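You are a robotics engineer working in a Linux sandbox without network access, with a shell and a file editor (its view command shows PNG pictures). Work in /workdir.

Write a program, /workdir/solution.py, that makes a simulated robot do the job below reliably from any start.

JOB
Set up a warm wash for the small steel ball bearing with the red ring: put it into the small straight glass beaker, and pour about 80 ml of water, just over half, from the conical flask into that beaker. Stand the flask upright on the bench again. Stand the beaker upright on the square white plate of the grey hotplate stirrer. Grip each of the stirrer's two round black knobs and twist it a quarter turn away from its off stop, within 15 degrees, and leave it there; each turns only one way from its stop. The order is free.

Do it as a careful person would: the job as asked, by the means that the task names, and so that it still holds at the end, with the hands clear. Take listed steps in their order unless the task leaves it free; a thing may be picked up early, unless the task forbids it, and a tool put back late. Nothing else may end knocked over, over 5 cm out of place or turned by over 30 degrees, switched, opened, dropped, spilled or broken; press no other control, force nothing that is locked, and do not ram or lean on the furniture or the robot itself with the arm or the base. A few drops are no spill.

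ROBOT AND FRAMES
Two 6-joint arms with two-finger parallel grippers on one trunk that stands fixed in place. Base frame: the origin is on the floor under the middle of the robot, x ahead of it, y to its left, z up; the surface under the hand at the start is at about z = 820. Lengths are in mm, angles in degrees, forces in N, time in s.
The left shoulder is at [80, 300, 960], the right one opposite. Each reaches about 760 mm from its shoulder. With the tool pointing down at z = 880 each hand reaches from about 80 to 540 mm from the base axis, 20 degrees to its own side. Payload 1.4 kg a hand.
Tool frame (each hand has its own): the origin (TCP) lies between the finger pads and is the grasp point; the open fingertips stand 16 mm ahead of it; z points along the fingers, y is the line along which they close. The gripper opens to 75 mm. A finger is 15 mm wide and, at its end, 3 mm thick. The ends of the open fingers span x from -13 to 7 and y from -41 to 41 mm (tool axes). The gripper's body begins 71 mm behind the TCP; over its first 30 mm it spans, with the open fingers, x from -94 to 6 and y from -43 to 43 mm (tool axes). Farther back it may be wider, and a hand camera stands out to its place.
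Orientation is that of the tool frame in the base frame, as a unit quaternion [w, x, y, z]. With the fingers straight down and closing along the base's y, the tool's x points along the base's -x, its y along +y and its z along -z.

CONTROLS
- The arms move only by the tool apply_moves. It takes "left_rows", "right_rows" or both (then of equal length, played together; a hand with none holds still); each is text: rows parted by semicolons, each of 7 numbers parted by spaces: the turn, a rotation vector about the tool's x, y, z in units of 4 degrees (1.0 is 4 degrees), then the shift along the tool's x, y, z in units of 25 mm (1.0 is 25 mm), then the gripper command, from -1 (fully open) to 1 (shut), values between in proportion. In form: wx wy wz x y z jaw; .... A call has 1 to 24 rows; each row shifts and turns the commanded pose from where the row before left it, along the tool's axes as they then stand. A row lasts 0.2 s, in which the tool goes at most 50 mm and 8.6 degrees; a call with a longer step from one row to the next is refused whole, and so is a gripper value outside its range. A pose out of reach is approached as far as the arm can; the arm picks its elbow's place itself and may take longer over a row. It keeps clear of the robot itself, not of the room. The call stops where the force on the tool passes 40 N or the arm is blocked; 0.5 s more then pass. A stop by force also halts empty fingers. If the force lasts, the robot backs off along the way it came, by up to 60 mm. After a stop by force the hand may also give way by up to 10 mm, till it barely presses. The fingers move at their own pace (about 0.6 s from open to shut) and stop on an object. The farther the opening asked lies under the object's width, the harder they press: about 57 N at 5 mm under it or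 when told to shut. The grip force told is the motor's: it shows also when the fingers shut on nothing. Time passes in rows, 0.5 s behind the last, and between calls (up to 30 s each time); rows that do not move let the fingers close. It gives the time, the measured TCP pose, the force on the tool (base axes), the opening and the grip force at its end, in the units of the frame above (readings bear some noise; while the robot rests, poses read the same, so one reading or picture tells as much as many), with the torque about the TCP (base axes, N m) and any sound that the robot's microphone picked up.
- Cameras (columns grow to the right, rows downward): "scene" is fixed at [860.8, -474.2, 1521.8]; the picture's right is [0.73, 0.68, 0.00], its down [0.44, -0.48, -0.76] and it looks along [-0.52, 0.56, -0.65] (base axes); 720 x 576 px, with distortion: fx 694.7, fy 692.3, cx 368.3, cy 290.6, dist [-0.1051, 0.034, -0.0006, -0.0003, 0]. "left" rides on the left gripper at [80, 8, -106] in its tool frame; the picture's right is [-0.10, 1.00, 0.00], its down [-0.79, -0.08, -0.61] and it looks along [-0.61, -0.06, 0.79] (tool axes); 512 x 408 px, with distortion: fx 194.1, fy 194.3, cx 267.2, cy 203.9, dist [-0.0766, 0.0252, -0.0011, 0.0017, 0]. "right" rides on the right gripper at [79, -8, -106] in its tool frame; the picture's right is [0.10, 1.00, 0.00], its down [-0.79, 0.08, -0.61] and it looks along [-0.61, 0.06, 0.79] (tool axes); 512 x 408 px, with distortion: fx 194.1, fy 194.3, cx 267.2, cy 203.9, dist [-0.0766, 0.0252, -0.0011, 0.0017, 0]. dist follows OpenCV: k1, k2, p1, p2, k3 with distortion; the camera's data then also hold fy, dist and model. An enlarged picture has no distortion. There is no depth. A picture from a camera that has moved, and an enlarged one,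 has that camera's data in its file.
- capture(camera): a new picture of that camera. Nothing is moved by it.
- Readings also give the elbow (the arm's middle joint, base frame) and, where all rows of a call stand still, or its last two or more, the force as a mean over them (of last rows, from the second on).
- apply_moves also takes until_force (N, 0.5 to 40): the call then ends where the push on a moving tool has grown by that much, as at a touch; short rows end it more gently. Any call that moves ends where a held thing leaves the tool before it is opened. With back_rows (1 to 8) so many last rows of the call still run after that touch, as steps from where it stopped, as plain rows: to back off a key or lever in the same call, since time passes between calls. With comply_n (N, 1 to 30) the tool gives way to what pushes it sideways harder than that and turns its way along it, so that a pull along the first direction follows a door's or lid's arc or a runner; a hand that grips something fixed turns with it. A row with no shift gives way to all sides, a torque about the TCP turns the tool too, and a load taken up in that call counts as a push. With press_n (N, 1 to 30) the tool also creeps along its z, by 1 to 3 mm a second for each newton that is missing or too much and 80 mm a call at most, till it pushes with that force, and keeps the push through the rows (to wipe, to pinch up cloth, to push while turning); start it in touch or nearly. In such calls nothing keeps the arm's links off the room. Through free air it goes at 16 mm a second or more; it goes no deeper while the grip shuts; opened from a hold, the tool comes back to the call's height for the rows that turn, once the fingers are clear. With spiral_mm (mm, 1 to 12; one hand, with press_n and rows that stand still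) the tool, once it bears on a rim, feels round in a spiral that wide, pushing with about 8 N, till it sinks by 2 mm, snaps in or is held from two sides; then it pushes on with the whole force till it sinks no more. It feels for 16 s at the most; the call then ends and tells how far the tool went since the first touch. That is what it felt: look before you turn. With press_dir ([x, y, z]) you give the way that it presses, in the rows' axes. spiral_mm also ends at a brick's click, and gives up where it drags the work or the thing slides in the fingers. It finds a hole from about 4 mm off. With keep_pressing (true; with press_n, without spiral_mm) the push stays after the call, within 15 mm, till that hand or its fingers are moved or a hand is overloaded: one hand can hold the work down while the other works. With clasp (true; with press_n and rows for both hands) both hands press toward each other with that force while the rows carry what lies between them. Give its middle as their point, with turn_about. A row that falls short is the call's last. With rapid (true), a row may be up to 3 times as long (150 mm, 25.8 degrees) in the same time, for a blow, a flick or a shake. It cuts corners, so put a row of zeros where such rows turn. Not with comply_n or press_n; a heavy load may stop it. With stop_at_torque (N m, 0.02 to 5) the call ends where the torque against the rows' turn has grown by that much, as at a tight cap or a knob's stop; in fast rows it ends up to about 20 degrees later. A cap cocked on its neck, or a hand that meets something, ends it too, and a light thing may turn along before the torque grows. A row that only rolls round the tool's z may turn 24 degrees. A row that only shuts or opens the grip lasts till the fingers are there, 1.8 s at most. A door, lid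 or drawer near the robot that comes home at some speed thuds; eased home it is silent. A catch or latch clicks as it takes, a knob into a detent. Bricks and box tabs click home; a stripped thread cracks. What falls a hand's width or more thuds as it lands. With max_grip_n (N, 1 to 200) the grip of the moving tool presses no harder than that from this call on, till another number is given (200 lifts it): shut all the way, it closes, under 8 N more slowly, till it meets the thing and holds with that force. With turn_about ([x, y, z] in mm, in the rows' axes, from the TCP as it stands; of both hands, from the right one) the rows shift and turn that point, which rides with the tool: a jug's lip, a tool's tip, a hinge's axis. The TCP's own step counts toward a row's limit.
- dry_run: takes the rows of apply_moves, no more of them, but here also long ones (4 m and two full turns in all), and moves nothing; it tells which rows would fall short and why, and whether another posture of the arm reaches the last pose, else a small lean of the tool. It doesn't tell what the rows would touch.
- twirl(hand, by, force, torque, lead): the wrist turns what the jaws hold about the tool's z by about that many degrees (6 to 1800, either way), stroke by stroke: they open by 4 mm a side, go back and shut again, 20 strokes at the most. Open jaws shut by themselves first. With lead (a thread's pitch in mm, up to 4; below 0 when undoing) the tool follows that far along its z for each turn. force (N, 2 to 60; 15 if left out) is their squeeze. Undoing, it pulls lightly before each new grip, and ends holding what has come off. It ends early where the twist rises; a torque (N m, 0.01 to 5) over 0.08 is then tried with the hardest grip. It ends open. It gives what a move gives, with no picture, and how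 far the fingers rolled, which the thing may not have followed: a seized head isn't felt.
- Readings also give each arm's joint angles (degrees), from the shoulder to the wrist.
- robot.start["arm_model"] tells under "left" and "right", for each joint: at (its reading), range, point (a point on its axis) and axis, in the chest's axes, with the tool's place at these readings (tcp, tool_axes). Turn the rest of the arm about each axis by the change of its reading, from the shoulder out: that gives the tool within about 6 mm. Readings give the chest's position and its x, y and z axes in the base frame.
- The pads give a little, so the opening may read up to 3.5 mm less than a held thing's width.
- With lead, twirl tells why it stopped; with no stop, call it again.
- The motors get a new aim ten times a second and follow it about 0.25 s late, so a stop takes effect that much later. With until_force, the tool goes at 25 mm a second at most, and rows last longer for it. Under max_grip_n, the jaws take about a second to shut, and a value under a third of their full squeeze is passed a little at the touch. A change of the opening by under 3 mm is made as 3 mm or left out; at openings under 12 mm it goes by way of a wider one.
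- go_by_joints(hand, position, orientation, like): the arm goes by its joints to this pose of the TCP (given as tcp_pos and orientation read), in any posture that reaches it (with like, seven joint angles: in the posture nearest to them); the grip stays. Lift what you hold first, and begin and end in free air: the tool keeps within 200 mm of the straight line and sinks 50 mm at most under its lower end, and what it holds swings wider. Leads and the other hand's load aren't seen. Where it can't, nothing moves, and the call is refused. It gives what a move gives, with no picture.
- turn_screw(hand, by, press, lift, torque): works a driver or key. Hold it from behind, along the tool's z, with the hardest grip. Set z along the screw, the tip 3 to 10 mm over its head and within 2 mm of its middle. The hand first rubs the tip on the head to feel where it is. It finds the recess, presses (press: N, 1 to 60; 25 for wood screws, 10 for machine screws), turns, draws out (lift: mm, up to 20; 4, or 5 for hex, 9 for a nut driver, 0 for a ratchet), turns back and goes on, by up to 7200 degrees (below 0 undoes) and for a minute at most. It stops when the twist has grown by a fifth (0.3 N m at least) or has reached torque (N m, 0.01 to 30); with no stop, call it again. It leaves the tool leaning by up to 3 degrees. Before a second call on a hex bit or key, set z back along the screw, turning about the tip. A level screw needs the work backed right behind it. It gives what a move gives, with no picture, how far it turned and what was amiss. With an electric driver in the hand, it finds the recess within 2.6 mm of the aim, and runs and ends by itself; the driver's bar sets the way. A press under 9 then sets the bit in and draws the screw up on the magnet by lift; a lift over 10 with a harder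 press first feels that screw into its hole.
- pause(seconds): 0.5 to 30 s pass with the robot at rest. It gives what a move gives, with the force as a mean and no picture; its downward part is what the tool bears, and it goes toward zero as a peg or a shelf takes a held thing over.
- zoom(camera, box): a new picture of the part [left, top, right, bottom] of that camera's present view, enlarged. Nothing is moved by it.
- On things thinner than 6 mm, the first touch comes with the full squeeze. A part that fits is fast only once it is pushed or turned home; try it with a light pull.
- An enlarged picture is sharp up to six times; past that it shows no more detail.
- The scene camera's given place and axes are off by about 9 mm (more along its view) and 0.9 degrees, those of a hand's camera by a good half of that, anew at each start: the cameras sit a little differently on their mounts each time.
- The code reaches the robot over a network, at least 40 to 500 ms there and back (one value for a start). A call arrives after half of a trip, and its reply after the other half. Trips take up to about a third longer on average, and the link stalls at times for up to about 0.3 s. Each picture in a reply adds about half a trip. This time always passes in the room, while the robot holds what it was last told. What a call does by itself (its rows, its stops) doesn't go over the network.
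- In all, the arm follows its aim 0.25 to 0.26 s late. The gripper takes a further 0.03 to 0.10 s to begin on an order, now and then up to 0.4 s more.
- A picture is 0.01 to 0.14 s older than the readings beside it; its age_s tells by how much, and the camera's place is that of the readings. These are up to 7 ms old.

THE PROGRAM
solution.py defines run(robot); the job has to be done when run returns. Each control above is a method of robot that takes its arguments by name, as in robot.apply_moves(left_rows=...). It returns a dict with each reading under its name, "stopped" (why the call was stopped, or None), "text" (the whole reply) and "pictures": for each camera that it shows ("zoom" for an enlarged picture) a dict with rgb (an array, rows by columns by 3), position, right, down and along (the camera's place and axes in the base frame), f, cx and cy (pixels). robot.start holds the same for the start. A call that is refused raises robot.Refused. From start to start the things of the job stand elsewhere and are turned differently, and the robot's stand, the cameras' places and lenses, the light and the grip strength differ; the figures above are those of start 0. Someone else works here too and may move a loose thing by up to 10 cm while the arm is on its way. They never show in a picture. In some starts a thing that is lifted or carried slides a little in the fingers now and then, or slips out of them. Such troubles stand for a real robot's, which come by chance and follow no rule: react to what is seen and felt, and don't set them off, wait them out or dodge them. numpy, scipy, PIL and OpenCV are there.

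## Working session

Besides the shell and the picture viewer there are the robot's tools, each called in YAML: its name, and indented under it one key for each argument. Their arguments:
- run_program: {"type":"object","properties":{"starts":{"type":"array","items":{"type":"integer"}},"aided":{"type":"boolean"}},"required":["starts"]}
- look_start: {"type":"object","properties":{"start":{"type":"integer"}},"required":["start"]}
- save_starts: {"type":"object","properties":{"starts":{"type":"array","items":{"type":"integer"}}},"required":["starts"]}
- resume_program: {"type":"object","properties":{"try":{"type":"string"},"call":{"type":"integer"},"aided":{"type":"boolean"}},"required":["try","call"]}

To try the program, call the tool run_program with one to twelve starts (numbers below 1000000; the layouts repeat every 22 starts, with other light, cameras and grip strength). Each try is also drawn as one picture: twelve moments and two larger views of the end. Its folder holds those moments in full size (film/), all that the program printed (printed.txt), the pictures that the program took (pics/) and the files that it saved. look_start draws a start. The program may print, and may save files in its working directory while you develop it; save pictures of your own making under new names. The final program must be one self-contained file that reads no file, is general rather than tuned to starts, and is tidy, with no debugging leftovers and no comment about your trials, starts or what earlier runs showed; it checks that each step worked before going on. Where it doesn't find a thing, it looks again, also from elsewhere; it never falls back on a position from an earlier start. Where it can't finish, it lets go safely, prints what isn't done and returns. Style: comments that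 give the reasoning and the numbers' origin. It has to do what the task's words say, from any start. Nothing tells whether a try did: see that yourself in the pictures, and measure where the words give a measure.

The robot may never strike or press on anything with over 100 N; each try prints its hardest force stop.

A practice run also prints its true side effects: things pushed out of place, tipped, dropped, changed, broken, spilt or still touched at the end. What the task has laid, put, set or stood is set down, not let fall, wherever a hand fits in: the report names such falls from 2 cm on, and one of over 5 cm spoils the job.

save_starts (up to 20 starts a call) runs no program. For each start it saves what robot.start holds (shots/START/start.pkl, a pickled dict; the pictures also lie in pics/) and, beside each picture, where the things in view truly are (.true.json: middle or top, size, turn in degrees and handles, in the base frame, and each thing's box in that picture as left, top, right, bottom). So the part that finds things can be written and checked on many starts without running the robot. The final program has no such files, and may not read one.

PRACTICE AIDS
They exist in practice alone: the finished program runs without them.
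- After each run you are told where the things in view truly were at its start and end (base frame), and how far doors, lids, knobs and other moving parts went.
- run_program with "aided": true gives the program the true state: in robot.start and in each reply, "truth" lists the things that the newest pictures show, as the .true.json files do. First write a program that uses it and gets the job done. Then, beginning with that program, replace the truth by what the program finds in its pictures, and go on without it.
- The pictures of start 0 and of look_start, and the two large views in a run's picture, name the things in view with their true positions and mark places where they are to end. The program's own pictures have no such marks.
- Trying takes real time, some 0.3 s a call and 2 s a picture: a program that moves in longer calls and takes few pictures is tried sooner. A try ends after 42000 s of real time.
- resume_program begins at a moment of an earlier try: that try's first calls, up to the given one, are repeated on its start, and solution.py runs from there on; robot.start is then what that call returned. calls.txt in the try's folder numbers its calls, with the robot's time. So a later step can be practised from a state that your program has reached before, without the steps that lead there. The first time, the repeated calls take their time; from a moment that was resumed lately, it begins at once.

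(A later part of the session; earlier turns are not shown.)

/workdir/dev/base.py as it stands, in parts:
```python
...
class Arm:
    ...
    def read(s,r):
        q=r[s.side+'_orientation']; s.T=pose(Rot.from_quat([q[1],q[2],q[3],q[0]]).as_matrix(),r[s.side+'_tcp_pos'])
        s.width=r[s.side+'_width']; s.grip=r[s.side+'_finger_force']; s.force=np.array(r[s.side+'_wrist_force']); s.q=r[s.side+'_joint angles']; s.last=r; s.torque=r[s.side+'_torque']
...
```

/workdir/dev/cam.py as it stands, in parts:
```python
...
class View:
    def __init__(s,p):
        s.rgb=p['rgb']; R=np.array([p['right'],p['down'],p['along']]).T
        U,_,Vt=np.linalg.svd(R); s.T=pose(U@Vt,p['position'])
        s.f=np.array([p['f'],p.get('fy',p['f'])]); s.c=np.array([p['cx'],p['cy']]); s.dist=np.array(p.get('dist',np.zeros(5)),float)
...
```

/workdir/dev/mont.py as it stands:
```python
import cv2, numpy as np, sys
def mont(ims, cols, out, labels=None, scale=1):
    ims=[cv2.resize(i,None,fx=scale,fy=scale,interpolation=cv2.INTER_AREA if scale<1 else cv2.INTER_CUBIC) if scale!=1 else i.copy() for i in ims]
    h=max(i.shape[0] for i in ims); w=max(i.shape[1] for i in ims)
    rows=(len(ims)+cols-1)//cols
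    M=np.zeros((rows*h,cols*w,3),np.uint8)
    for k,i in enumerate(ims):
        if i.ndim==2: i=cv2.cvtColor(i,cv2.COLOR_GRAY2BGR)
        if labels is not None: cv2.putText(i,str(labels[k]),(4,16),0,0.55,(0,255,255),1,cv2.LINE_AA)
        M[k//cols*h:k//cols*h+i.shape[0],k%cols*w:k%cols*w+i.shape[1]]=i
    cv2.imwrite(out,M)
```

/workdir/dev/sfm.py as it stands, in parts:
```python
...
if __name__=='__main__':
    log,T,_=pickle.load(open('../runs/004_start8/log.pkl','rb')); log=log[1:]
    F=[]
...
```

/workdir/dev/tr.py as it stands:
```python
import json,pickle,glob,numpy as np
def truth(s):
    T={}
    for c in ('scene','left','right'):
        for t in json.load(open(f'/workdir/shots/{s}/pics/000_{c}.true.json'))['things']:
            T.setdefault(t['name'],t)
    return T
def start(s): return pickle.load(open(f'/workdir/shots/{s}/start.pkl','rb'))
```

```bash
mkdir -p /workdir/dev/src && cd /workdir/dev; cat > src/10_geom.py <<'E'
import itertools

import cv2
import numpy as np
from scipy.optimize import least_squares
from scipy.spatial.transform import Rotation

# ---------------------------------------------------------------- geometry
# Poses are 4 x 4 matrices; lengths are in mm and angles in degrees.

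UP = np.array([0.0, 0.0, 1.0])
norm = np.linalg.norm


def unit(v):
    v = np.asarray(v, float)
    return v / np.maximum(norm(v, axis=-1, keepdims=True), 1e-9)


def rot(v):
    return cv2.Rodrigues(np.radians(np.asarray(v, float)))[0]


def rotvec(R):
    return Rotation.from_matrix(R[:3, :3]).as_rotvec(degrees=True)


def pose(R, p):
    T = np.eye(4)
    T[:3, :3], T[:3, 3] = R[:3, :3], p
    return T


def shift(p):
    return pose(np.eye(3), p)


def twist(v):
    """The pose made of a rotation vector v[:3] and a shift v[3:]."""
    return pose(rot(v[:3]), v[3:])


def untwist(T):
    return np.r_[rotvec(T), T[:3, 3]]


def inv(T):
    return pose(T[:3, :3].T, -T[:3, :3].T @ T[:3, 3])


def apply(T, points):
    return np.asarray(points, float) @ T[:3, :3].T + T[:3, 3]


def turn_about(point, v):
    R = rot(v)
    return pose(R, point - R @ point)


def heading(angle):
    return np.array([np.cos(np.radians(angle)), np.sin(np.radians(angle)), 0.0])


def azimuth(v):
    return np.degrees(np.arctan2(v[1], v[0]))


def wrap(angle):
    return (angle + 180) % 360 - 180


def attitude(yaw, pitch, roll=0.0):
    """Tool axes for fingers that head towards yaw and dip by pitch (90: straight down)."""
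    level = np.array([[0.0, 0, 1], [0, 1, 0], [-1, 0, 0]])
    return rot([0, 0, yaw]) @ rot([0, pitch, 0]) @ level @ rot([0, 0, roll])


def steps(poses, mm, deg):
    """The straight legs between the poses, cut into steps; the first pose is left out."""
    out = []
    for A, B in zip(poses, poses[1:]):
        turn, way = rotvec(inv(A) @ B), B[:3, 3] - A[:3, 3]
        n = max(1, int(np.ceil(max(norm(way) / mm, norm(turn) / deg))))
        out += [pose(A[:3, :3] @ rot(turn * k / n), A[:3, 3] + way * k / n) for k in range(1, n + 1)]
    return out


def grid(*axes):
    return np.stack(np.meshgrid(*axes, indexing="ij"), -1).reshape(-1, len(axes)).astype(float)


def span(half, step):
    n = int(np.ceil(half / step))
    return np.arange(-n, n + 1) * step

E
cat > src/20_vision.py <<'E'

# ---------------------------------------------------------------- pictures and outlines

class Picture:
    """A picture with its lens, its pose as read, and its edges."""

    def __init__(self, data):
        self.rgb = np.ascontiguousarray(data["rgb"])
        u, _, vt = np.linalg.svd(np.array([data["right"], data["down"], data["along"]]).T)
        self.read_pose = pose(u @ vt, data["position"])
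        self.pose = self.read_pose
        self.f = np.array([data["f"], data.get("fy", data["f"])])
        self.centre = np.array([data["cx"], data["cy"]])
        self.dist = np.array(data.get("dist", np.zeros(5)), float)
        self.size = np.array(self.rgb.shape[1::-1])
        self.grey = cv2.cvtColor(self.rgb, cv2.COLOR_RGB2GRAY).astype(np.float32)
        self.free = np.ones(self.grey.shape, np.float32)  # 0 where the robot hides the view
        self._edges = {}

    def project(self, q):
        """Pixels of points in the camera's axes; what lies behind it lands far outside."""
        z = np.maximum(q[..., 2], 1.0)
        x, y = np.clip(q[..., 0] / z, -3, 3), np.clip(q[..., 1] / z, -3, 3)
        if self.dist.any():
            k1, k2, p1, p2, k3 = self.dist.tolist()
            r = x * x + y * y
            k = 1 + r * (k1 + r * (k2 + r * k3))
            x, y = (x * k + 2 * p1 * x * y + p2 * (r + 2 * x * x),
                    y * k + p1 * (r + 2 * y * y) + 2 * p2 * x * y)
        return np.stack([x, y], -1) * self.f + self.centre

    def redness(self):
        r, g, b = self.rgb.astype(np.float32).transpose(2, 0, 1)
        return np.clip(r - g - np.maximum(g - b, 0) - 20, 0, None)  # yellow and warm greys give 0

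    def edges(self, red=False):
        """Four layers: the gradient, and the same at twice its angle, which has no sign.

        Each is scaled by the strongest gradient nearby, so that a faint line of glass counts
        as much as a hard edge; the floor keeps grain and the bench's mottle from counting.
        """
        if red not in self._edges:
            image = cv2.GaussianBlur(self.redness() if red else self.grey, (0, 0), 0.7)
            gx, gy = (cv2.Scharr(image, cv2.CV_32F, *d) / 32 for d in ((1, 0), (0, 1)))
            power = gx * gx + gy * gy
            floor = 25.0 if red else max(1.5, 10 * float(np.percentile(power, 30)))
            scale = cv2.dilate(power, np.ones((5, 5))) + floor
            double = cv2.GaussianBlur(np.dstack([gx * gx - gy * gy, 2 * gx * gy]), (0, 0), 0.9)
            self._edges[red] = np.dstack([np.dstack([gx, gy]) / np.sqrt(scale)[..., None],
                                          1.6 * double / scale[..., None]]) * self.free[..., None]
        return self._edges[red]


def sample(image, uv):
    """The image's values at an array of pixels, 0 outside."""
    flat = np.asarray(uv, np.float32).reshape(-1, uv.shape[-2], 2)
    return cv2.remap(image, flat, None, cv2.INTER_LINEAR).reshape(uv.shape[:-1] + image.shape[2:])


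# An outline is an array with a row for each edge point of a thing, in the thing's own axes:
# place (3), direction (3), and 1 or -1 where the picture is brighter or darker to the left
# of that direction (0: either, as on glass).

def line(a, b, n, sign=0):
    a, b = np.asarray(a, float), np.asarray(b, float)
    places = a + (np.arange(n)[:, None] + 0.5) / n * (b - a)
    return np.c_[places, np.tile(unit(b - a), (n, 1)), np.full(n, sign)]


def arc(radius, z, n, sign=0, start=0.0, end=360.0):
    a = np.radians(start + (np.arange(n) + 0.5) / n * (end - start))
    c, s, zero = np.cos(a), np.sin(a), np.zeros(n)
    return np.c_[radius * c, radius * s, zero + z, -s, c, zero, zero + sign]


def flanks(eye, low, high, n, sign=0):
    """Both silhouette lines of a cone between two (radius, z) rings, seen from eye."""
    slope = (high[0] - low[0]) / (high[1] - low[1])
    cos = (low[0] + slope * (eye[2] - low[1])) / max(norm(eye[:2]), 1e-6)
    half = np.degrees(np.arccos(np.clip(cos, -1, 1)))
    parts = []
    for side in (1, -1):
        out = heading(azimuth(eye) + side * half)
        parts.append(line(out * low[0] + UP * low[1], out * high[0] + UP * high[1], n, sign * side))
    return np.vstack(parts)


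def moved(outline, T):
    return np.c_[apply(T, outline[:, :3]), outline[:, 3:6] @ T[:3, :3].T, outline[:, 6]]


def trace(picture, outline, poses):
    """Pixels, normals and edge weights of an outline at poses (..., 4, 4) in the camera's axes."""
    turn = np.swapaxes(poses[..., :3, :3], -1, -2)
    q = outline[:, :3] @ turn + poses[..., None, :3, 3]
    uv = picture.project(q)
    along = unit(picture.project(q + 0.1 * outline[:, 3:6] @ turn) - uv)
    nx, ny, sign = along[..., 1], -along[..., 0], outline[:, 6]
    either = sign == 0
    weights = np.stack([sign * nx, sign * ny, either * (nx * nx - ny * ny), either * 2 * nx * ny], -1)
    return uv, np.stack([nx, ny], -1), weights


class Match:
    """An outline drawn onto a picture's edges: pose in the camera's axes, its weight, a score."""

    REACH = np.arange(-9, 9.1, 0.5)  # pixels searched to each side of the outline

    def __init__(self, picture, shape, T, freedom, window=3.0):
        """freedom: how far turns and shifts in the thing's axes may stray from T (one sigma)."""
        edges, start = picture.edges(shape.red), T
        prior = np.diag(1 / np.square(np.asarray(freedom, float)))
        nudges = np.array([twist(0.01 * e) for e in np.eye(6)])
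        for width in np.r_[np.geomspace(window, 1.2, 8), [1.2] * 5]:
            outline = shape.outline(inv(T)[:3, 3])
            uv, normal, weights = trace(picture, outline, T)
            found = sample(edges, uv[:, None] + self.REACH[:, None] * normal[:, None])
            found = np.maximum(np.einsum("nkc,nc->nk", found, weights), 0)
            pull = found ** 2 * np.exp(-0.5 * (self.REACH / width) ** 2)
            miss = pull @ self.REACH / (pull.sum(1) + 1e-6)
            # Neighbouring points err alike, so all count as some 20 of half a pixel each.
            trust = np.minimum(pull.max(1), 0.5) * 160 / len(uv)
            J = np.einsum("jnc,nc->nj", trace(picture, outline, T @ nudges)[0] - uv, normal) / 0.01
            self.weight = J.T @ (J * trust[:, None])
            T = T @ twist(np.linalg.solve(
                self.weight + prior, 1.3 * J.T @ (trust * miss) - prior @ untwist(inv(start) @ T)))
        self.T, self.picture = T, picture
        seen = sample(picture.free, uv)
        self.seen = seen.mean()
        # Hidden points don't count against it, unless they are more than a third.
        self.score = np.minimum(found[:, abs(self.REACH) <= 1].max(1), 0.8).mean() / 0.8 / max(self.seen, 0.67)

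    @property
    def pose(self):
        return self.picture.pose @ self.T


def search(picture, shape, poses, freedom, blur=1.0, keep=5):
    """Matches, best first, from the most promising of many poses in the camera's axes."""
    edges = cv2.GaussianBlur(picture.edges(shape.red), (0, 0), blur)
    eyes = -np.einsum("nji,nj->ni", poses[:, :3, :3], poses[:, :3, 3])
    # One outline serves all poses that are seen from within a few degrees of each other.
    groups = np.round(unit(eyes) * 7) @ [1, 20, 400]
    scores = np.zeros(len(poses))
    for group in np.unique(groups):
        members = np.flatnonzero(groups == group)
        outline = shape.outline(eyes[members].mean(0))[::2]
        for part in np.array_split(members, 1 + len(members) // 2000):
            uv, _, weights = trace(picture, outline, poses[part])
            scores[part] = np.einsum("pnc,pnc->p", sample(edges, uv), weights) / len(outline)
    ends = picture.project(poses[:, None, :3, 3] + poses[:, None, :3, 2] * [[0], [shape.height]])
    matches = []
    for _ in range(keep):
        best = np.argmax(scores)
        matches.append(Match(picture, shape, poses[best], freedom, max(2.0, 1.6 * blur)))
        scores[abs(ends - ends[best]).max((1, 2)) < 3 * blur] = -1
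    return sorted(matches, key=lambda m: -m.score)

E
cat > src/30_shapes.py <<'E'

# ---------------------------------------------------------------- the things
# Sizes are measured on the things themselves. The origin of each lies on its foot, z up.

class Bearing:
    name, red = "bearing", True
    radius, height = 21.0, 12.0
    seal = (12.6, 18.0)  # inner and outer radius of the red ring

    @classmethod
    def outline(cls, eye):
        return np.vstack([arc(cls.seal[0], 11.5, 30, -1), arc(cls.seal[1], 11.5, 40, 1)])


class Beaker:
    name, red = "beaker", False
    radius, height = 35.0, 95.0
    rim, rim_z, wall, foot, foot_z = 34.8, 94.0, 34.3, 32.5, 1.0

    @classmethod
    def outline(cls, eye):
        return np.vstack([arc(cls.rim, cls.rim_z, 70), arc(cls.foot, cls.foot_z, 40),
                          flanks(eye, (cls.wall, 5), (cls.wall, 90), 24)])


class Flask:
    name, red = "flask", False
    radius, height = 42.0, 145.0
    rim, rim_z, neck, shoulder, belly, foot, foot_z = 17.5, 144.0, 16.5, 110.0, 41.5, 40.0, 2.0

    @classmethod
    def outline(cls, eye):
        front = azimuth(eye)
        return np.vstack([arc(cls.rim, cls.rim_z, 40), arc(cls.foot, cls.foot_z, 36, 0, front - 85, front + 85),
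                          flanks(eye, (cls.belly, 8), (cls.neck, cls.shoulder), 28),
                          flanks(eye, (cls.neck, cls.shoulder), (cls.neck, 140), 10)])


class Jug:
    name, red = "measuring jug", False
    radius, height = 60.0, 145.0
    rim, rim_z, wall, low, foot, foot_z = 59.0, 144.0, 58.5, 48.0, 47.0, 1.0

    @classmethod
    def outline(cls, eye):
        return np.vstack([arc(cls.rim, cls.rim_z, 70), arc(cls.foot, cls.foot_z, 40),
                          flanks(eye, (cls.low, 5), (cls.wall, 140), 24)])


class Stirrer:
    """Its origin lies on the bench under the middle of the plate; the knobs face -x."""
    name, red = "stirrer", False
    height, half, thick = 100.0, 85.0, 6.0
    knob_radius, skirt = 17.0, 9.0
    # A knob's axes: z out of the panel, which leans back by 8.6 degrees, and x up to the 0 mark.
    knobs = [pose(rot([0, 8.6 - 90, 0]), [-146.0, y, 48.0]) for y in (45.0, -45.0)]

    @classmethod
    def plate(cls, eye):
        parts = []
        for angle in (0, 90, 180, 270):
            out, along = heading(angle), heading(angle + 90) * (cls.half - 6)
            # Top and side are both white: on a side that shows, the edge is its lower one.
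            middle = out * cls.half + UP * (cls.height - cls.thick * (eye @ out > cls.half))
            parts.append(line(middle - along, middle + along, 24, 1))
        return np.vstack(parts)

    @classmethod
    def knob(cls, eye):
        near = azimuth(eye)
        edge = np.vstack([arc(cls.knob_radius, 0.5, 24, -1, near - 90, near + 90),
                          arc(cls.knob_radius - 1, cls.skirt, 24, -1, near + 90, near + 270)])
        # Leave out what the bar hides, whichever way it is turned.
        over = edge[:, :3] + (eye - edge[:, :3]) * ((22 - edge[:, 2]) / np.maximum(eye[2] - edge[:, 2], 1))[:, None]
        return edge[(edge[:, 2] < 1) & (abs(edge[:, 1]) > 4) | (abs(edge[:, 1]) > 6) & (over[:, 1] * np.sign(edge[:, 1]) > 6)]

    @classmethod
    def outline(cls, eye):
        parts = [cls.plate(eye)]
        for knob in cls.knobs:
            local = apply(inv(knob), eye)
            if unit(local)[2] > 0.35:
                parts.append(moved(cls.knob(local), knob))
        return np.vstack(parts)

E
cat > lib.py <<'E'
import glob,pickle,json,sys,os
for _f in sorted(glob.glob('/workdir/dev/src/*.py')): exec(compile(open(_f).read(),_f,'exec'))
from mont import mont
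import tr
np.set_printoptions(precision=2,suppress=True,linewidth=170)
def draw(p,shape,T,im=None,col=(0,0,255),k=1):
    if im is None: im=cv2.resize(p.rgb[...,::-1],None,fx=k,fy=k,interpolation=cv2.INTER_CUBIC)
    uv=trace(p,shape.outline(inv(T)[:3,3]),T)[0]
    for u in uv: cv2.circle(im,tuple((((u+.5)*k-.5)*16).astype(int).tolist()),12,col,-1,cv2.LINE_AA,4)
    return im
E
cat > t1.py <<'E'
from lib import *
import time
log,T,am=pickle.load(open('../runs/004_start8/log.pkl','rb'))
S=shift(np.array(T['plate']['top'])-[0,0,100]); ims=[]; out=[]
for l in log[1:]:
    p=Picture(l['zoom']); T0=inv(p.pose)@S; t=time.time()
    c=apply(T0,[-70,0,80]); d=unit(c); a=unit(np.cross(d,[0,1,0])); b=np.cross(d,a)
    pans=np.array([twist(np.r_[a*u+b*v,0,0,0]) for u,v in grid(span(10,.8),span(10,.8))])
    rest=np.array([twist(np.r_[d*r,d*s]) for r,s in grid(span(6,3),span(15,15))])
    m=search(p,Stirrer,(pans[:,None]@rest@T0).reshape(-1,4,4),[8,8,8,40,40,40],blur=2.5)[0]
    print(round(m.score,2),round(time.time()-t,1),end='; ')
    out.append(m.T); ims.append(draw(p,Stirrer,m.T)[::-1,::-1])
pickle.dump(out,open('stfit.pkl','wb'))
mont([ims[i] for i in (0,2,3,6,8,10,16,18)],4,'out/a.png')
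E
python3 t1.py
```

```text
0.94 0.2; 0.93 0.2; 0.92 0.2; 0.95 0.1; 0.91 0.2; 0.96 0.2; 0.92 0.2; 0.96 0.2; 0.93 0.2; 0.89 0.2; 0.94 0.2; 0.92 0.2; 0.9 0.2; 0.96 0.2; 0.97 0.2; 0.93 0.2; 0.95 0.2; 0.9 0.2; 0.92 0.2; 0.88 0.2; 
```

View /workdir/dev/out/a.png

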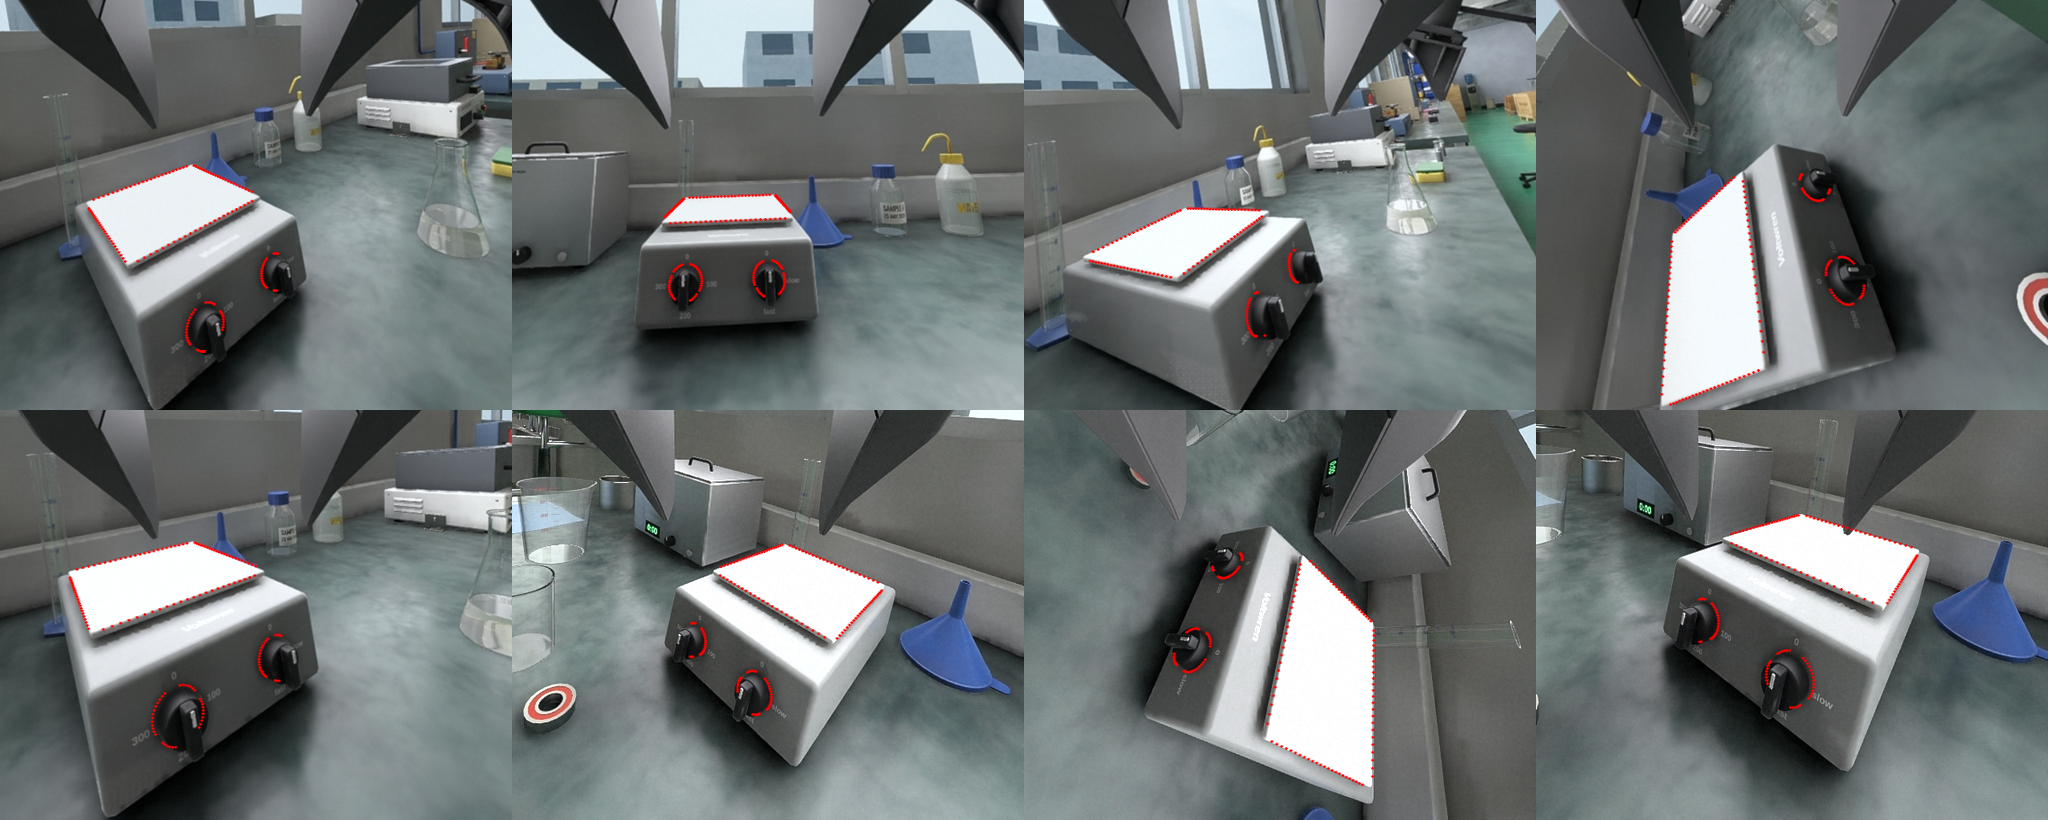

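```bash
cd /workdir/dev; python3 - <<'E'
import re
s=open('src/30_shapes.py').read()
old=s[s.index("            # Top and side are both white"):s.index("        return np.vstack(parts)\n\n    @classmethod\n    def knob")]
s=s.replace(old,"""            for drop in (0, cls.thick) if eye @ out > cls.half + 60 else (0,):
                middle = out * cls.half + UP * (cls.height - drop)
                parts.append(line(middle - along, middle + along, 20, 1))
""")
open('src/30_shapes.py','w').write(s)
E
cat >> lib.py <<'E'
def tune(shape,names,items,freedom,its=6,step=0.3):
    """items: list of [picture,T]; joint fit of shape params by marginalising poses"""
    R=Match.REACH; nud=np.array([twist(0.01*e) for e in np.eye(6)])
    def get(n): return getattr(shape,n)
    for it in range(its):
        H=np.eye(len(names))*1e-2; g=np.zeros(len(names)); sc=[];rms=[]
        for item in items:
            p,T=item; m=Match(p,shape,T,freedom); sc.append(m.score); T=m.T; eye=inv(T)[:3,3]
            o=shape.outline(eye); uv,n,w=trace(p,o,T)
            f=np.maximum(np.einsum('nkc,nc->nk',sample(p.edges(shape.red),uv[:,None]+R[:,None]*n[:,None]),w),0)
            pull=f**2*np.exp(-.5*(R/(3 if it<2 else 1.5))**2); miss=pull@R/(pull.sum(1)+1e-6); tw=np.minimum(pull.max(1),.5)
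            J=np.einsum('jnc,nc->nj',trace(p,o,T@nud)[0]-uv,n)/.01; K=[]
            for nm in names:
                v=get(nm); setattr(shape,nm,v+1e-3); getattr(shape,'update',lambda:0)(); o2=shape.outline(eye); setattr(shape,nm,v); getattr(shape,'update',lambda:0)()
                K.append(((trace(p,o2,T)[0]-uv)*n).sum(1)/1e-3 if len(o2)==len(o) else np.zeros(len(o)))
            K=np.array(K).T; A=np.linalg.inv(J.T@(J*tw[:,None])+np.diag(1/np.square(freedom)))
            W=np.diag(tw)-(J*tw[:,None])@A@(J*tw[:,None]).T; H+=K.T@W@K; g+=K.T@W@miss; rms.append(np.sqrt((tw*miss**2).sum()/tw.sum()))
        d=1.4*np.linalg.solve(H,g)
        for nm,x in zip(names,d): setattr(shape,nm,get(nm)+x)
        getattr(shape,'update',lambda:0)()
        if it in (0,its-2,its-1): print(round(np.mean(sc),3),round(np.mean(rms),3),{n:round(float(get(n)),2) for n in names})
def fk(am,q):
    T=np.eye(4)
    for j in (0,1,3,4,5,6):
        T=T@turn_about(np.array(am['point'][j]),unit(am['axis'][j])*(q[j]-am['at'][j]))
    return shift([0,0,960])@T@pose(np.array(am['tool_axes']).T,am['tcp'])
E
cat > t2.py <<'E'
from lib import *
log,T,am=pickle.load(open('../runs/004_start8/log.pkl','rb')); log=log[1:]
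S=shift(np.array(T['plate']['top'])-[0,0,100])
items=[[Picture(l['zoom']),t] for l,t in zip(log,pickle.load(open('stfit.pkl','rb')))]
Stirrer.kx,Stirrer.kz=-146.,48.
def up(): Stirrer.knobs=[pose(rot([0, 8.6 - 90, 0]), [Stirrer.kx, y, Stirrer.kz]) for y in (45.0, -45.0)]
Stirrer.update=staticmethod(up)
Stirrer.thick=0.01
for k in range(2):
  for it in items: it[1]=Match(it[0],Stirrer,it[1],[8,8,8,40,40,40]).T
  tune(Stirrer,['half','knob_radius','skirt'],items,[8,8,8,40,40,40])
Stirrer.thick=6
tune(Stirrer,['half','thick','knob_radius','skirt'],items,[8,8,8,40,40,40])
for it in items: it[1]=Match(it[0],Stirrer,it[1],[8,8,8,40,40,40]).T
mont([draw(items[i][0],Stirrer,items[i][1],k=2)[::-1,::-1][240:] for i in (8,18)],2,'out/a.png')
for side in ('left','right'):
    D=[(l,Match(it[0],Stirrer,it[1],[8,8,8,40,40,40])) for l,it in zip(log,items) if l['side']==side]
    def pred(x,l,m):
        q=np.array(l['q']); dq=np.insert(x[:6],2,0)
        H=fk(am[side],q+dq)@inv(fk(am[side],q))@l['T']
        return H, inv(l['T'])@m.picture.read_pose@twist(x[6:12])
    def res(x):
        r=[x/np.r_[[3]*6,[.5]*3,[4]*3]]
        for l,m in D:
            H,C=pred(x,l,m); r.append(np.linalg.cholesky(m.weight).T@untwist(inv(m.T)@inv(H@C)@S)*0.3)
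        return np.concatenate(r)
    x=least_squares(res,np.zeros(12),diff_step=None,x_scale=1).x; print(side,x)
    for l,m in D:
        H,C=pred(x,l,m); Ht=S@inv(m.T)@inv(C)
        print(np.array(l['q'])[[0,1,3,4,5,6]].round(),'raw',(Ht[:3,3]-l['T'][:3,3]).round(1),rotvec(Ht@inv(l['T'])).round(1),'res',(Ht[:3,3]-H[:3,3]).round(1),rotvec(Ht@inv(H)).round(1))
tune(Stirrer,['half','thick','knob_radius','skirt','kx','kz'],items,[8,8,8,40,40,40])
E
python3 t2.py
```

```text
0.884 0.997 {'half': 88.89, 'knob_radius': 17.49, 'skirt': 12.4}
0.925 0.397 {'half': 89.76, 'knob_radius': 18.9, 'skirt': 12.72}
0.924 0.39 {'half': 89.82, 'knob_radius': 18.96, 'skirt': 13.01}
0.925 0.685 {'half': 90.43, 'knob_radius': 19.44, 'skirt': 11.87}
0.924 0.367 {'half': 89.91, 'knob_radius': 19.5, 'skirt': 12.55}
0.924 0.366 {'half': 89.93, 'knob_radius': 19.47, 'skirt': 12.74}
0.907 1.022 {'half': 90.24, 'thick': 1.35, 'knob_radius': 19.65, 'skirt': 11.87}
0.925 0.368 {'half': 89.8, 'thick': 0.34, 'knob_radius': 19.53, 'skirt': 12.49}
0.925 0.367 {'half': 89.81, 'thick': 0.33, 'knob_radius': 19.49, 'skirt': 12.66}
left [  0.5    0.46  -2.37  -1.45  -0.47  -0.02  -2.25   0.45   0.75  -8.97   2.67 -27.82]
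[35. 25. 57. 57. 90.  0.] raw [  5.5 -14.6  13.3] [-1.5 -2.9 -0.3] res [-0.1 -3.7 -1.1] [ 0.7 -0.3  0.5]
[ 50.   1. 102.  26. 114.  18.] raw [ -0.  -10.2  19.9] [-3.1 -2.  -0.7] res [-4.4  3.   2.5] [-0.3 -0.1  0.2]
[ 65.  20.  83.  41. 142.  47.] raw [ -4.9 -11.6  14.3] [-4.4 -1.1 -0.4] res [-6.2  2.9  1.5] [-1.2 -0.   0.4]
[ 17.   5.  97.  30.  60. -24.] raw [  3.9 -13.9  19.4] [ 0.8 -4.3 -0.6] res [-5.2 -5.8  2.2] [ 2.1 -1.1  0.3]
[ 47.  -4. 112.  18. 104. -50.] raw [ -5.9 -20.3  23. ] [-1.3 -3.   1.3] res [-10.8  -7.6   4.8] [ 1.3 -0.9  2.2]
[ 33.  -8. 115.  18.  92.  62.] raw [-0.6 -3.8 14.6] [-3.3 -4.6 -1.7] res [-6.9  6.4 -5.3] [-1.3 -1.9 -0.8]
[ 53.  32.  66.  45. 119. -56.] raw [ -2.4 -20.9   8.5] [-2.1 -3.1  1.4] res [-5.4 -7.5 -4.3] [ 0.7 -1.4  2.3]
[ 44.  18.  88.  34. 114. 116.] raw [-5.1 -4.5  6.3] [-4.4 -5.3 -1.4] res [ -9.9   8.6 -11.4] [-1.8 -3.1 -0.6]
[37. 37. 56. 48. 94.  5.] raw [  9.2 -16.4   7.6] [-2.1 -2.9 -0.3] res [ 3.1 -4.2 -6.7] [ 0.2 -0.5  0.5]
[ 72.  16.  92.  40. 150.  53.] raw [-11.7 -10.5  16.1] [-4.5 -0.4 -0.8] res [-11.6   4.3   4.1] [-1.2  0.3 -0. ]
right [  0.89   0.13  -1.31   1.13   1.89  -2.99  -1.11  -0.13  -0.16  -2.07  -2.56 -11.83]
[ 18.  11.  77.  54.  79. -14.] raw [0.3 3.1 5.7] [-3.7 -1.5  1.3] res [-0.1  4.   1.1] [-0.7  0.  -0.7]
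[ 30. -18. 119.  24.  98.   6.] raw [-0.9 -2.6  7.8] [-3.4 -1.4  0.9] res [-1.7 -0.7  1.8] [-0.2  0.  -0.1]
[ 54.  -7. 115.  27. 134.  35.] raw [-5.1 -0.2  8.8] [-3.4 -1.2  1. ] res [-4.3  1.2  1.1] [-0.  -0.1 -0. ]
[ -5.   5.  95.  45.  45. -45.] raw [4.9 7.5 5.6] [-4.3 -1.8  1.5] res [2.3 7.3 2.9] [-1.3  0.1 -0. ]
[ 26. -22. 126.  21.  87. -63.] raw [-1.3  1.7 11.1] [-4.3 -1.9  0.7] res [-3.1  1.9  3.2] [-1.2 -0.2 -0.3]
[  8. -18. 122.  22.  72.  47.] raw [-0.5 -3.7  2.1] [-2.9 -1.6  1.4] res [-1.7 -2.9 -0.3] [ 0.4 -0.2  0.3]
[ 41.   9. 100.  31. 112. -67.] raw [-2.9  5.6  5.5] [-3.3 -2.2  0.6] res [-3.3  3.2 -3.8] [-0.1 -0.9 -1.2]
[ 28.   0. 109.  27. 102. 103.] raw [-3.5 -0.3  0.4] [-2.7 -1.7  2.1] res [-2.4 -1.7 -3.2] [ 0.6 -0.7  0.4]
[22. 20. 81. 39. 85. -6.] raw [2.6 2.3 3.1] [-3.3 -1.4  1.1] res [ 1.7  2.2 -1.9] [-0.3  0.1 -0.9]
[ 64. -13. 123.  26. 144.  40.] raw [-8.2 -0.3 10.2] [-3.4 -1.4  0.7] res [-7.4  1.3  1.9] [-0.1 -0.1 -0.2]
0.925 0.67 {'half': 89.38, 'thick': 0.14, 'knob_radius': 19.43, 'skirt': 11.79, 'kx': -148.04, 'kz': 51.65}
0.942 0.315 {'half': 88.76, 'thick': 0.07, 'knob_radius': 18.97, 'skirt': 11.97, 'kx': -149.74, 'kz': 53.47}
0.943 0.312 {'half': 88.73, 'thick': 0.07, 'knob_radius': 18.93, 'skirt': 11.83, 'kx': -149.88, 'kz': 53.53}
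```

View /workdir/dev/out/a.png

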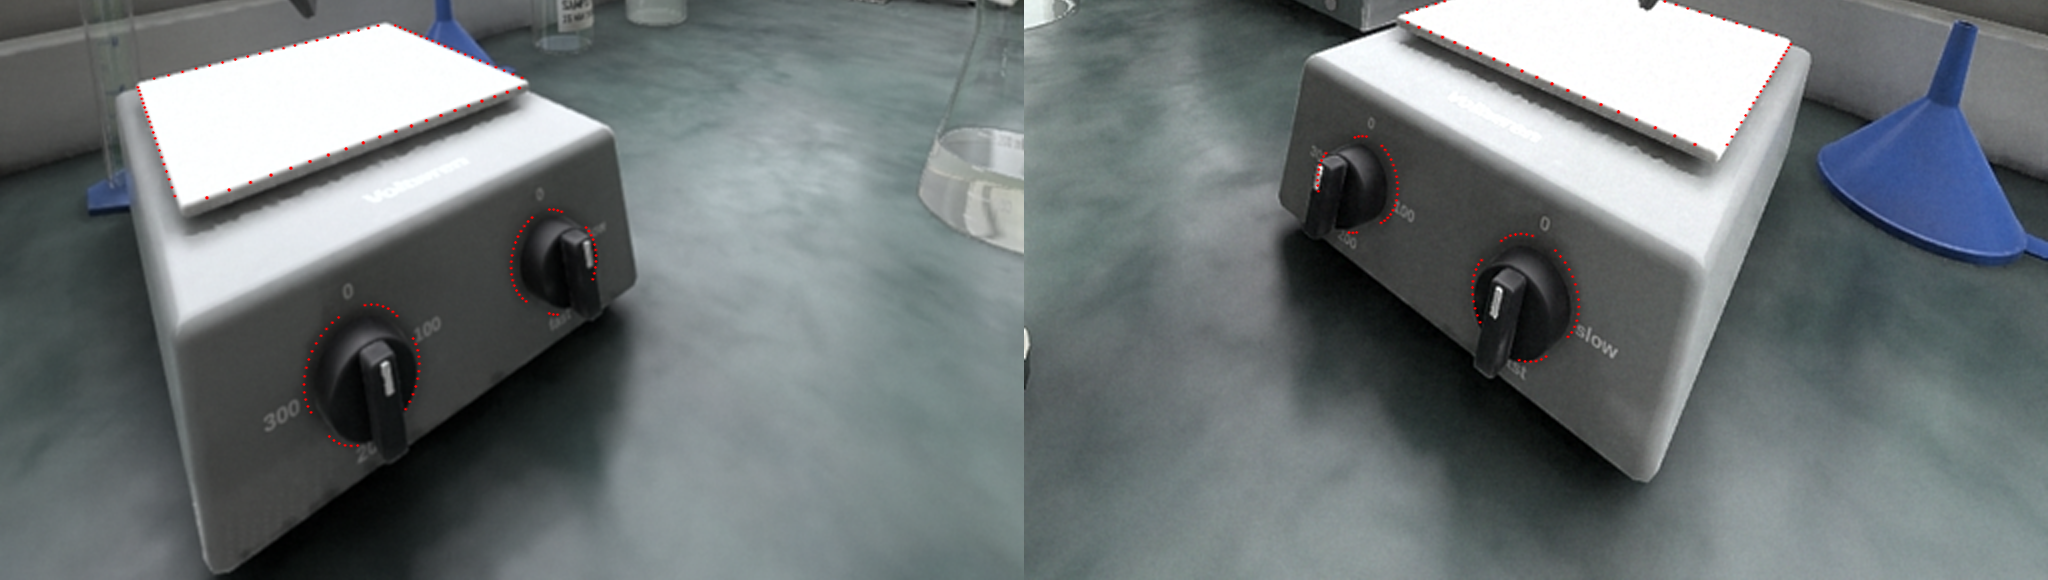

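```bash
cd /workdir/dev; python3 - <<'E'
s=open('src/30_shapes.py').read()
s=s[:s.index("class Stirrer")]+'''class Knob:
    """A round skirt with a bar across it; z points out of the panel, x along the white pointer."""
    name, red = "knob", False
    radius, skirt, height, bar = 17.0, 9.0, 22.0, 4.3
    mark_from, mark_to, mark_half = 6.0, 16.0, 1.2

    @classmethod
    def pointer(cls):
        corners = [[x, y * cls.mark_half, cls.height] for x, y in
                   ((cls.mark_from, -1), (cls.mark_to, -1), (cls.mark_to, 1), (cls.mark_from, 1))]
        return np.vstack([line(corners[i - 1], corners[i], n, 1) for i, n in enumerate((4, 8, 4, 8))])


class Stirrer:
    """Its origin lies on the bench under the middle of the plate; the knobs face -x."""
    name, red = "stirrer", False
    height, half = 100.0, 89.5
    # The panel leans back by 8.6 degrees; at the off stop a pointer stands upright.
    knobs = [pose(rot([0, 8.6 - 90, 0]), [-146.0, y, 48.0]) for y in (45.0, -45.0)]

    @classmethod
    def outline(cls, eye):
        parts = []
        for angle in (0, 90, 180, 270):
            middle, along = heading(angle) * cls.half + UP * cls.height, heading(angle + 90) * (cls.half - 5)
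            parts.append(line(middle - along, middle + along, 22, 1))
        parts += [moved(Knob.pointer(), knob) for knob in cls.knobs if unit(apply(inv(knob), eye))[2] > 0.3]
        return np.vstack(parts)

'''
open('src/30_shapes.py','w').write(s)
s=open('src/20_vision.py').read()
s=s.replace("scale = cv2.dilate(power, np.ones((5, 5))) + floor","""shading = cv2.GaussianBlur(gx, (0, 0), 3) ** 2 + cv2.GaussianBlur(gy, (0, 0), 3) ** 2
            scale = cv2.dilate(power, np.ones((5, 5))) + floor + 2 * shading""")
s=s.replace("pull = found ** 2 *","pull = found ** 3 *")
open('src/20_vision.py','w').write(s)
E
cat > t2.py <<'E'
from lib import *
log,T,am=pickle.load(open('../runs/004_start8/log.pkl','rb')); log=log[1:]
S=shift(np.array(T['plate']['top'])-[0,0,100]); FR=[8,8,8,40,40,40]
items=[]
for l,T0 in zip(log,pickle.load(open('stfit.pkl','rb'))):
    p=Picture(l['zoom']); items.append([p,Match(p,Stirrer,T0,FR,6).T])
class Both:
    red=False; half=89.5; height=22.; mark_from=6.; mark_to=16.; mark_half=1.2
    @classmethod
    def outline(c,eye):
        Stirrer.half=c.half
        for n in ('height','mark_from','mark_to','mark_half'): setattr(Knob,n,getattr(c,n))
        return Stirrer.outline(eye)
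for k in range(2):
  for it in items: it[1]=Match(it[0],Both,it[1],FR,5).T
  tune(Both,['half','height','mark_from','mark_to','mark_half'],items,FR)
D={side:[(l,Match(it[0],Stirrer,it[1],FR)) for l,it in zip(log,items) if l['side']==side] for side in ('left','right')}
pickle.dump({s:[dict(q=l['q'],T=l['T'],cam=m.picture.read_pose,M=m.T,W=m.weight,S=S,score=m.score,am=am[s]) for l,m in D[s]] for s in D},open('cal8.pkl','wb'))
E
python3 t2.py
cat > t3.py <<'E'
from lib import *
def fk2(am,q,E):
    T=np.eye(4)
    for k,j in enumerate((0,1,3,4,5,6)):
        T=T@turn_about(np.array(am['point'][j]),E[k])@turn_about(np.array(am['point'][j]),unit(am['axis'][j])*(q[j]-am['at'][j]))
    return shift([0,0,960])@T@pose(np.array(am['tool_axes']).T,am['tcp'])
for side,D in pickle.load(open('cal8.pkl','rb')).items():
  am=D[0]['am']; ax=unit(np.array(am['axis'])[[0,1,3,4,5,6]])
  for rich in (1e-3,2):
    def pred(x,d):
        E=ax*x[:6,None]+x[12:30].reshape(6,3)
        return fk2(am,d['q'],E)@inv(fk2(am,d['q'],E*0))@d['T'], inv(d['T'])@d['cam']@twist(x[6:12])
    sg=np.r_[[3]*6,[.5]*3,[4]*3,[rich]*18]
    def res(x):
        r=[x/sg]
        for d in D:
            H,C=pred(x,d); r.append(np.linalg.cholesky(d['W']).T@untwist(inv(d['M'])@inv(H@C)@d['S'])*0.5)
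        return np.concatenate(r)
    o=least_squares(res,np.zeros(len(sg)),max_nfev=8); x=o.x; print(side,o.cost,x[:12],x[12:] if rich>1 else '')
    for d in D:
        H,C=pred(x,d); Ht=d['S']@inv(d['M'])@inv(C)
        print(round(d['score'],2),np.array(d['q'])[[0,1,3,4,5,6]].round(),'raw',(Ht[:3,3]-d['T'][:3,3]).round(1),rotvec(Ht@inv(d['T'])).round(1),'res',(Ht[:3,3]-H[:3,3]).round(1),rotvec(Ht@inv(H)).round(1))
E
python3 t3.py
```

```text
0.895 0.741 {'half': 89.13, 'height': 28.32, 'mark_from': 7.48, 'mark_to': 20.88, 'mark_half': 2.04}
0.876 0.281 {'half': 88.97, 'height': 28.83, 'mark_from': 6.72, 'mark_to': 22.36, 'mark_half': 1.69}
0.875 0.275 {'half': 88.96, 'height': 28.9, 'mark_from': 6.73, 'mark_to': 22.31, 'mark_half': 1.69}
0.886 0.555 {'half': 88.49, 'height': 26.64, 'mark_from': 7.45, 'mark_to': 23.54, 'mark_half': 2.23}
0.879 0.268 {'half': 88.46, 'height': 28.3, 'mark_from': 6.92, 'mark_to': 23.09, 'mark_half': 1.72}
0.881 0.264 {'half': 88.46, 'height': 28.37, 'mark_from': 6.94, 'mark_to': 22.96, 'mark_half': 1.71}
left 396.49095250257653 [  0.5    0.53  -2.56  -1.38  -0.24   0.    -1.72   0.32   0.67  -8.14   4.56 -22.54] 
0.88 [35. 25. 57. 57. 90.  0.] raw [  7.3 -13.9   9.9] [-1.9 -3.4 -0.3] res [ 1.1 -3.4 -5. ] [ 0.2 -0.7  0.4]
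0.91 [ 50.   1. 102.  26. 114.  18.] raw [  3.7 -11.2  17.6] [-3.3 -2.4 -0.5] res [-1.3  1.8 -0.6] [-0.6 -0.3  0.2]
0.92 [ 65.  20.  83.  41. 142.  47.] raw [ 0.1 -9.6 13.3] [-4.1 -1.3 -0.7] res [-1.7  4.9 -0.4] [-1.  -0.  -0.1]
0.81 [ 17.   5.  97.  30.  60. -24.] raw [  6.6 -18.1  14.8] [ 0.4 -4.7 -0. ] res [ -3.2 -10.4  -2.9] [ 1.6 -1.5  0.7]
0.85 [ 47.  -4. 112.  18. 104. -50.] raw [ -0.  -21.   19.3] [-1.9 -3.2  1.2] res [-5.6 -8.5  0.2] [ 0.7 -1.   1.9]
0.89 [ 33.  -8. 115.  18.  92.  62.] raw [ 1.9 -5.7 14. ] [-3.1 -4.6 -1.3] res [-5.2  4.3 -6.6] [-1.2 -1.9 -0.6]
0.88 [ 53.  32.  66.  45. 119. -56.] raw [ -0.4 -19.9   8.8] [-2.4 -3.1  1.3] res [-3.8 -6.7 -4.8] [ 0.4 -1.2  2. ]
0.9 [ 44.  18.  88.  34. 114. 116.] raw [-3.7 -5.1  6.5] [-4.  -5.2 -1.3] res [ -9.2   7.7 -12. ] [-1.5 -2.9 -0.6]
0.88 [37. 37. 56. 48. 94.  5.] raw [  7.2 -14.2   8.2] [-2.2 -3.2 -0.6] res [ 0.6 -2.3 -6.6] [ 0.  -0.5  0.1]
0.93 [ 72.  16.  92.  40. 150.  53.] raw [-1.3 -9.4 14.6] [-4.4 -0.6 -0.9] res [-1.6  5.4  1.6] [-1.1  0.2 -0.2]
left 119.8878123180107 [  0.58  -1.24  -2.27   8.62   1.39   0.02  -0.4   -0.16  -0.03  -2.2    9.52 -13.2 ] [  1.52   0.59  -0.26  -0.62  -0.55   0.11  -1.09  -1.01  -1.35  -0.22   3.83   0.33   0.61 -12.78   0.27   0.91  -1.39   0.01]
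0.88 [35. 25. 57. 57. 90.  0.] raw [ -2.8 -11.6   9.3] [-2.1 -5.  -0. ] res [ 1.8 -0.6  0.4] [ 0.2  0.  -0.1]
0.91 [ 50.   1. 102.  26. 114.  18.] raw [ -6.2 -11.8  14.9] [-3.2 -3.9 -0. ] res [-3.3  2.3  4.5] [-0.2  0.5  0.1]
0.92 [ 65.  20.  83.  41. 142.  47.] raw [ -9.  -13.7  10.3] [-3.6 -2.7 -0.2] res [-1.6 -4.1  2.8] [0.1 0.4 0.7]
0.81 [ 17.   5.  97.  30.  60. -24.] raw [ -1.7 -12.6  11.9] [-0.4 -6.   0.3] res [-3.9  2.9  0.6] [ 0.2 -0.4 -0.2]
0.85 [ 47.  -4. 112.  18. 104. -50.] raw [ -5.9 -12.9  16.6] [-2.7 -4.2  0.3] res [-3.4  1.6  4.8] [0.2 0.3 0.2]
0.89 [ 33.  -8. 115.  18.  92.  62.] raw [-7.1 -9.7 17. ] [-2.3 -5.3 -0.2] res [-8.   5.4  4.5] [-0.5  0.1 -0.5]
0.88 [ 53.  32.  66.  45. 119. -56.] raw [ -6.4 -11.6   9.7] [-3.3 -3.6  0.1] res [ 0.9 -1.8  1.3] [0.2 0.1 0.5]
0.9 [ 44.  18.  88.  34. 114. 116.] raw [ -7.5 -11.4  13.8] [-2.8 -4.8 -0.5] res [-2.2  1.9  0.2] [-0.2 -0.1 -0.1]
0.88 [37. 37. 56. 48. 94.  5.] raw [ -3.  -12.7   7.8] [-2.3 -4.7 -0.3] res [-0.2  0.  -2.1] [ 0.3  0.1 -0.6]
0.93 [ 72.  16.  92.  40. 150.  53.] raw [-10.1 -13.5  10.9] [-3.9 -2.  -0.3] res [-2.  -5.1  3.7] [0.  0.6 0.9]
right 94.87024963847598 [ 0.9   0.16 -1.6   1.29  1.93 -2.59 -0.84 -0.09 -0.15 -2.44 -3.63 -5.74] 
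0.87 [ 18.  11.  77.  54.  79. -14.] raw [1.4 3.3 5.1] [-3.4 -1.8  1.1] res [ 1.   4.  -0.6] [-0.7 -0.3 -0.6]
0.89 [ 30. -18. 119.  24.  98.   6.] raw [0.6 1.  7.5] [-3.2 -1.5  0.3] res [-0.4  2.6  0.1] [-0.3 -0.1 -0.5]
0.91 [ 54.  -7. 115.  27. 134.  35.] raw [-1.8  2.4  9.8] [-3.2 -1.2  0.5] res [-1.3  3.2  0.7] [-0.3 -0.  -0.3]
0.79 [ -5.   5.  95.  45.  45. -45.] raw [ 3.3 10.   3.7] [-3.9 -2.2  0.9] res [ 0.5  9.8 -0.2] [-1.1 -0.5 -0.4]
0.88 [ 26. -22. 126.  21.  87. -63.] raw [-0.5  7.1  6. ] [-3.5 -2.4 -0.2] res [-2.3  7.2 -3.1] [-0.7 -0.8 -0.9]
0.9 [  8. -18. 122.  22.  72.  47.] raw [ 0.7 -0.9  2.3] [-2.8 -1.7  0.8] res [-0.9 -0.3 -1.6] [ 0.2 -0.3 -0. ]
0.88 [ 41.   9. 100.  31. 112. -67.] raw [-2.5  5.5  7.4] [-3.2 -2.1  0.5] res [-3.1  2.9 -3. ] [-0.4 -0.7 -0.9]
0.88 [ 28.   0. 109.  27. 102. 103.] raw [-3.3  1.1  2.7] [-2.9 -1.6  1.8] res [-2.9 -0.5 -2.4] [ 0.  -0.5  0.4]
0.87 [22. 20. 81. 39. 85. -6.] raw [1.7 2.  4.9] [-3.3 -1.6  1. ] res [ 0.6  1.6 -1.3] [-0.5 -0.1 -0.7]
0.89 [ 64. -13. 123.  26. 144.  40.] raw [-2.2  2.  10.8] [-3.  -1.4  0.2] res [-1.7  2.9  1.2] [-0.2 -0.1 -0.5]
right 30.763088604862407 [ 0.62  0.4  -0.69  1.54  2.36 -1.87 -0.24 -0.06 -0.04 -2.72 -0.49 -3.56] [-0.07 -0.78  0.28  0.99  0.17  0.21  1.62 -0.32  0.65  0.13  0.68 -0.93 -1.06 -1.81  1.61 -1.14  0.06  0.83]
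0.87 [ 18.  11.  77.  54.  79. -14.] raw [-0.5  1.7  3.9] [-3.1 -2.3  1.1] res [-0.4  2.6  0. ] [-0.4 -0.2 -0.4]
0.89 [ 30. -18. 119.  24.  98.   6.] raw [-1.3  0.2  5.7] [-3.1 -2.1  0.3] res [-0.1 -1.1  0.8] [ 0.2  0.  -0. ]
0.91 [ 54.  -7. 115.  27. 134.  35.] raw [-3.7  2.2  7.8] [-3.3 -1.8  0.6] res [0.8 1.  1.9] [ 0.1  0.2 -0. ]
0.79 [ -5.   5.  95.  45.  45. -45.] raw [2.2 8.2 2. ] [-3.5 -2.6  0.9] res [ 0.9  6.2 -0.7] [-0.5 -0.2 -0.5]
0.88 [ 26. -22. 126.  21.  87. -63.] raw [-0.4  4.4  5.5] [-3.2 -2.5  0.3] res [ 0.3  1.2 -1.6] [ 0.1 -0.1 -0.1]
0.9 [  8. -18. 122.  22.  72.  47.] raw [-1.6  0.3  1.4] [-3.  -2.1  0.4] res [-2.1 -2.4  0.1] [ 0.5 -0.1 -0.1]
0.88 [ 41.   9. 100.  31. 112. -67.] raw [-2.5  2.8  8.1] [-2.9 -2.   1. ] res [ 0.2 -1.  -0. ] [ 0.3  0.  -0. ]
0.88 [ 28.   0. 109.  27. 102. 103.] raw [-4.3  3.7  3. ] [-3.4 -1.7  1.4] res [-1.4 -0.4  0.2] [-0.1  0.1  0.3]
0.87 [22. 20. 81. 39. 85. -6.] raw [-0.4  0.6  3.7] [-3.  -2.2  1. ] res [-0.7  0.2 -0.5] [-0.2 -0.1 -0.1]
0.89 [ 64. -13. 123.  26. 144.  40.] raw [-3.9  1.9  8.6] [-3.1 -2.   0.2] res [1.6 0.6 2.1] [ 0.2  0.4 -0.4]
```

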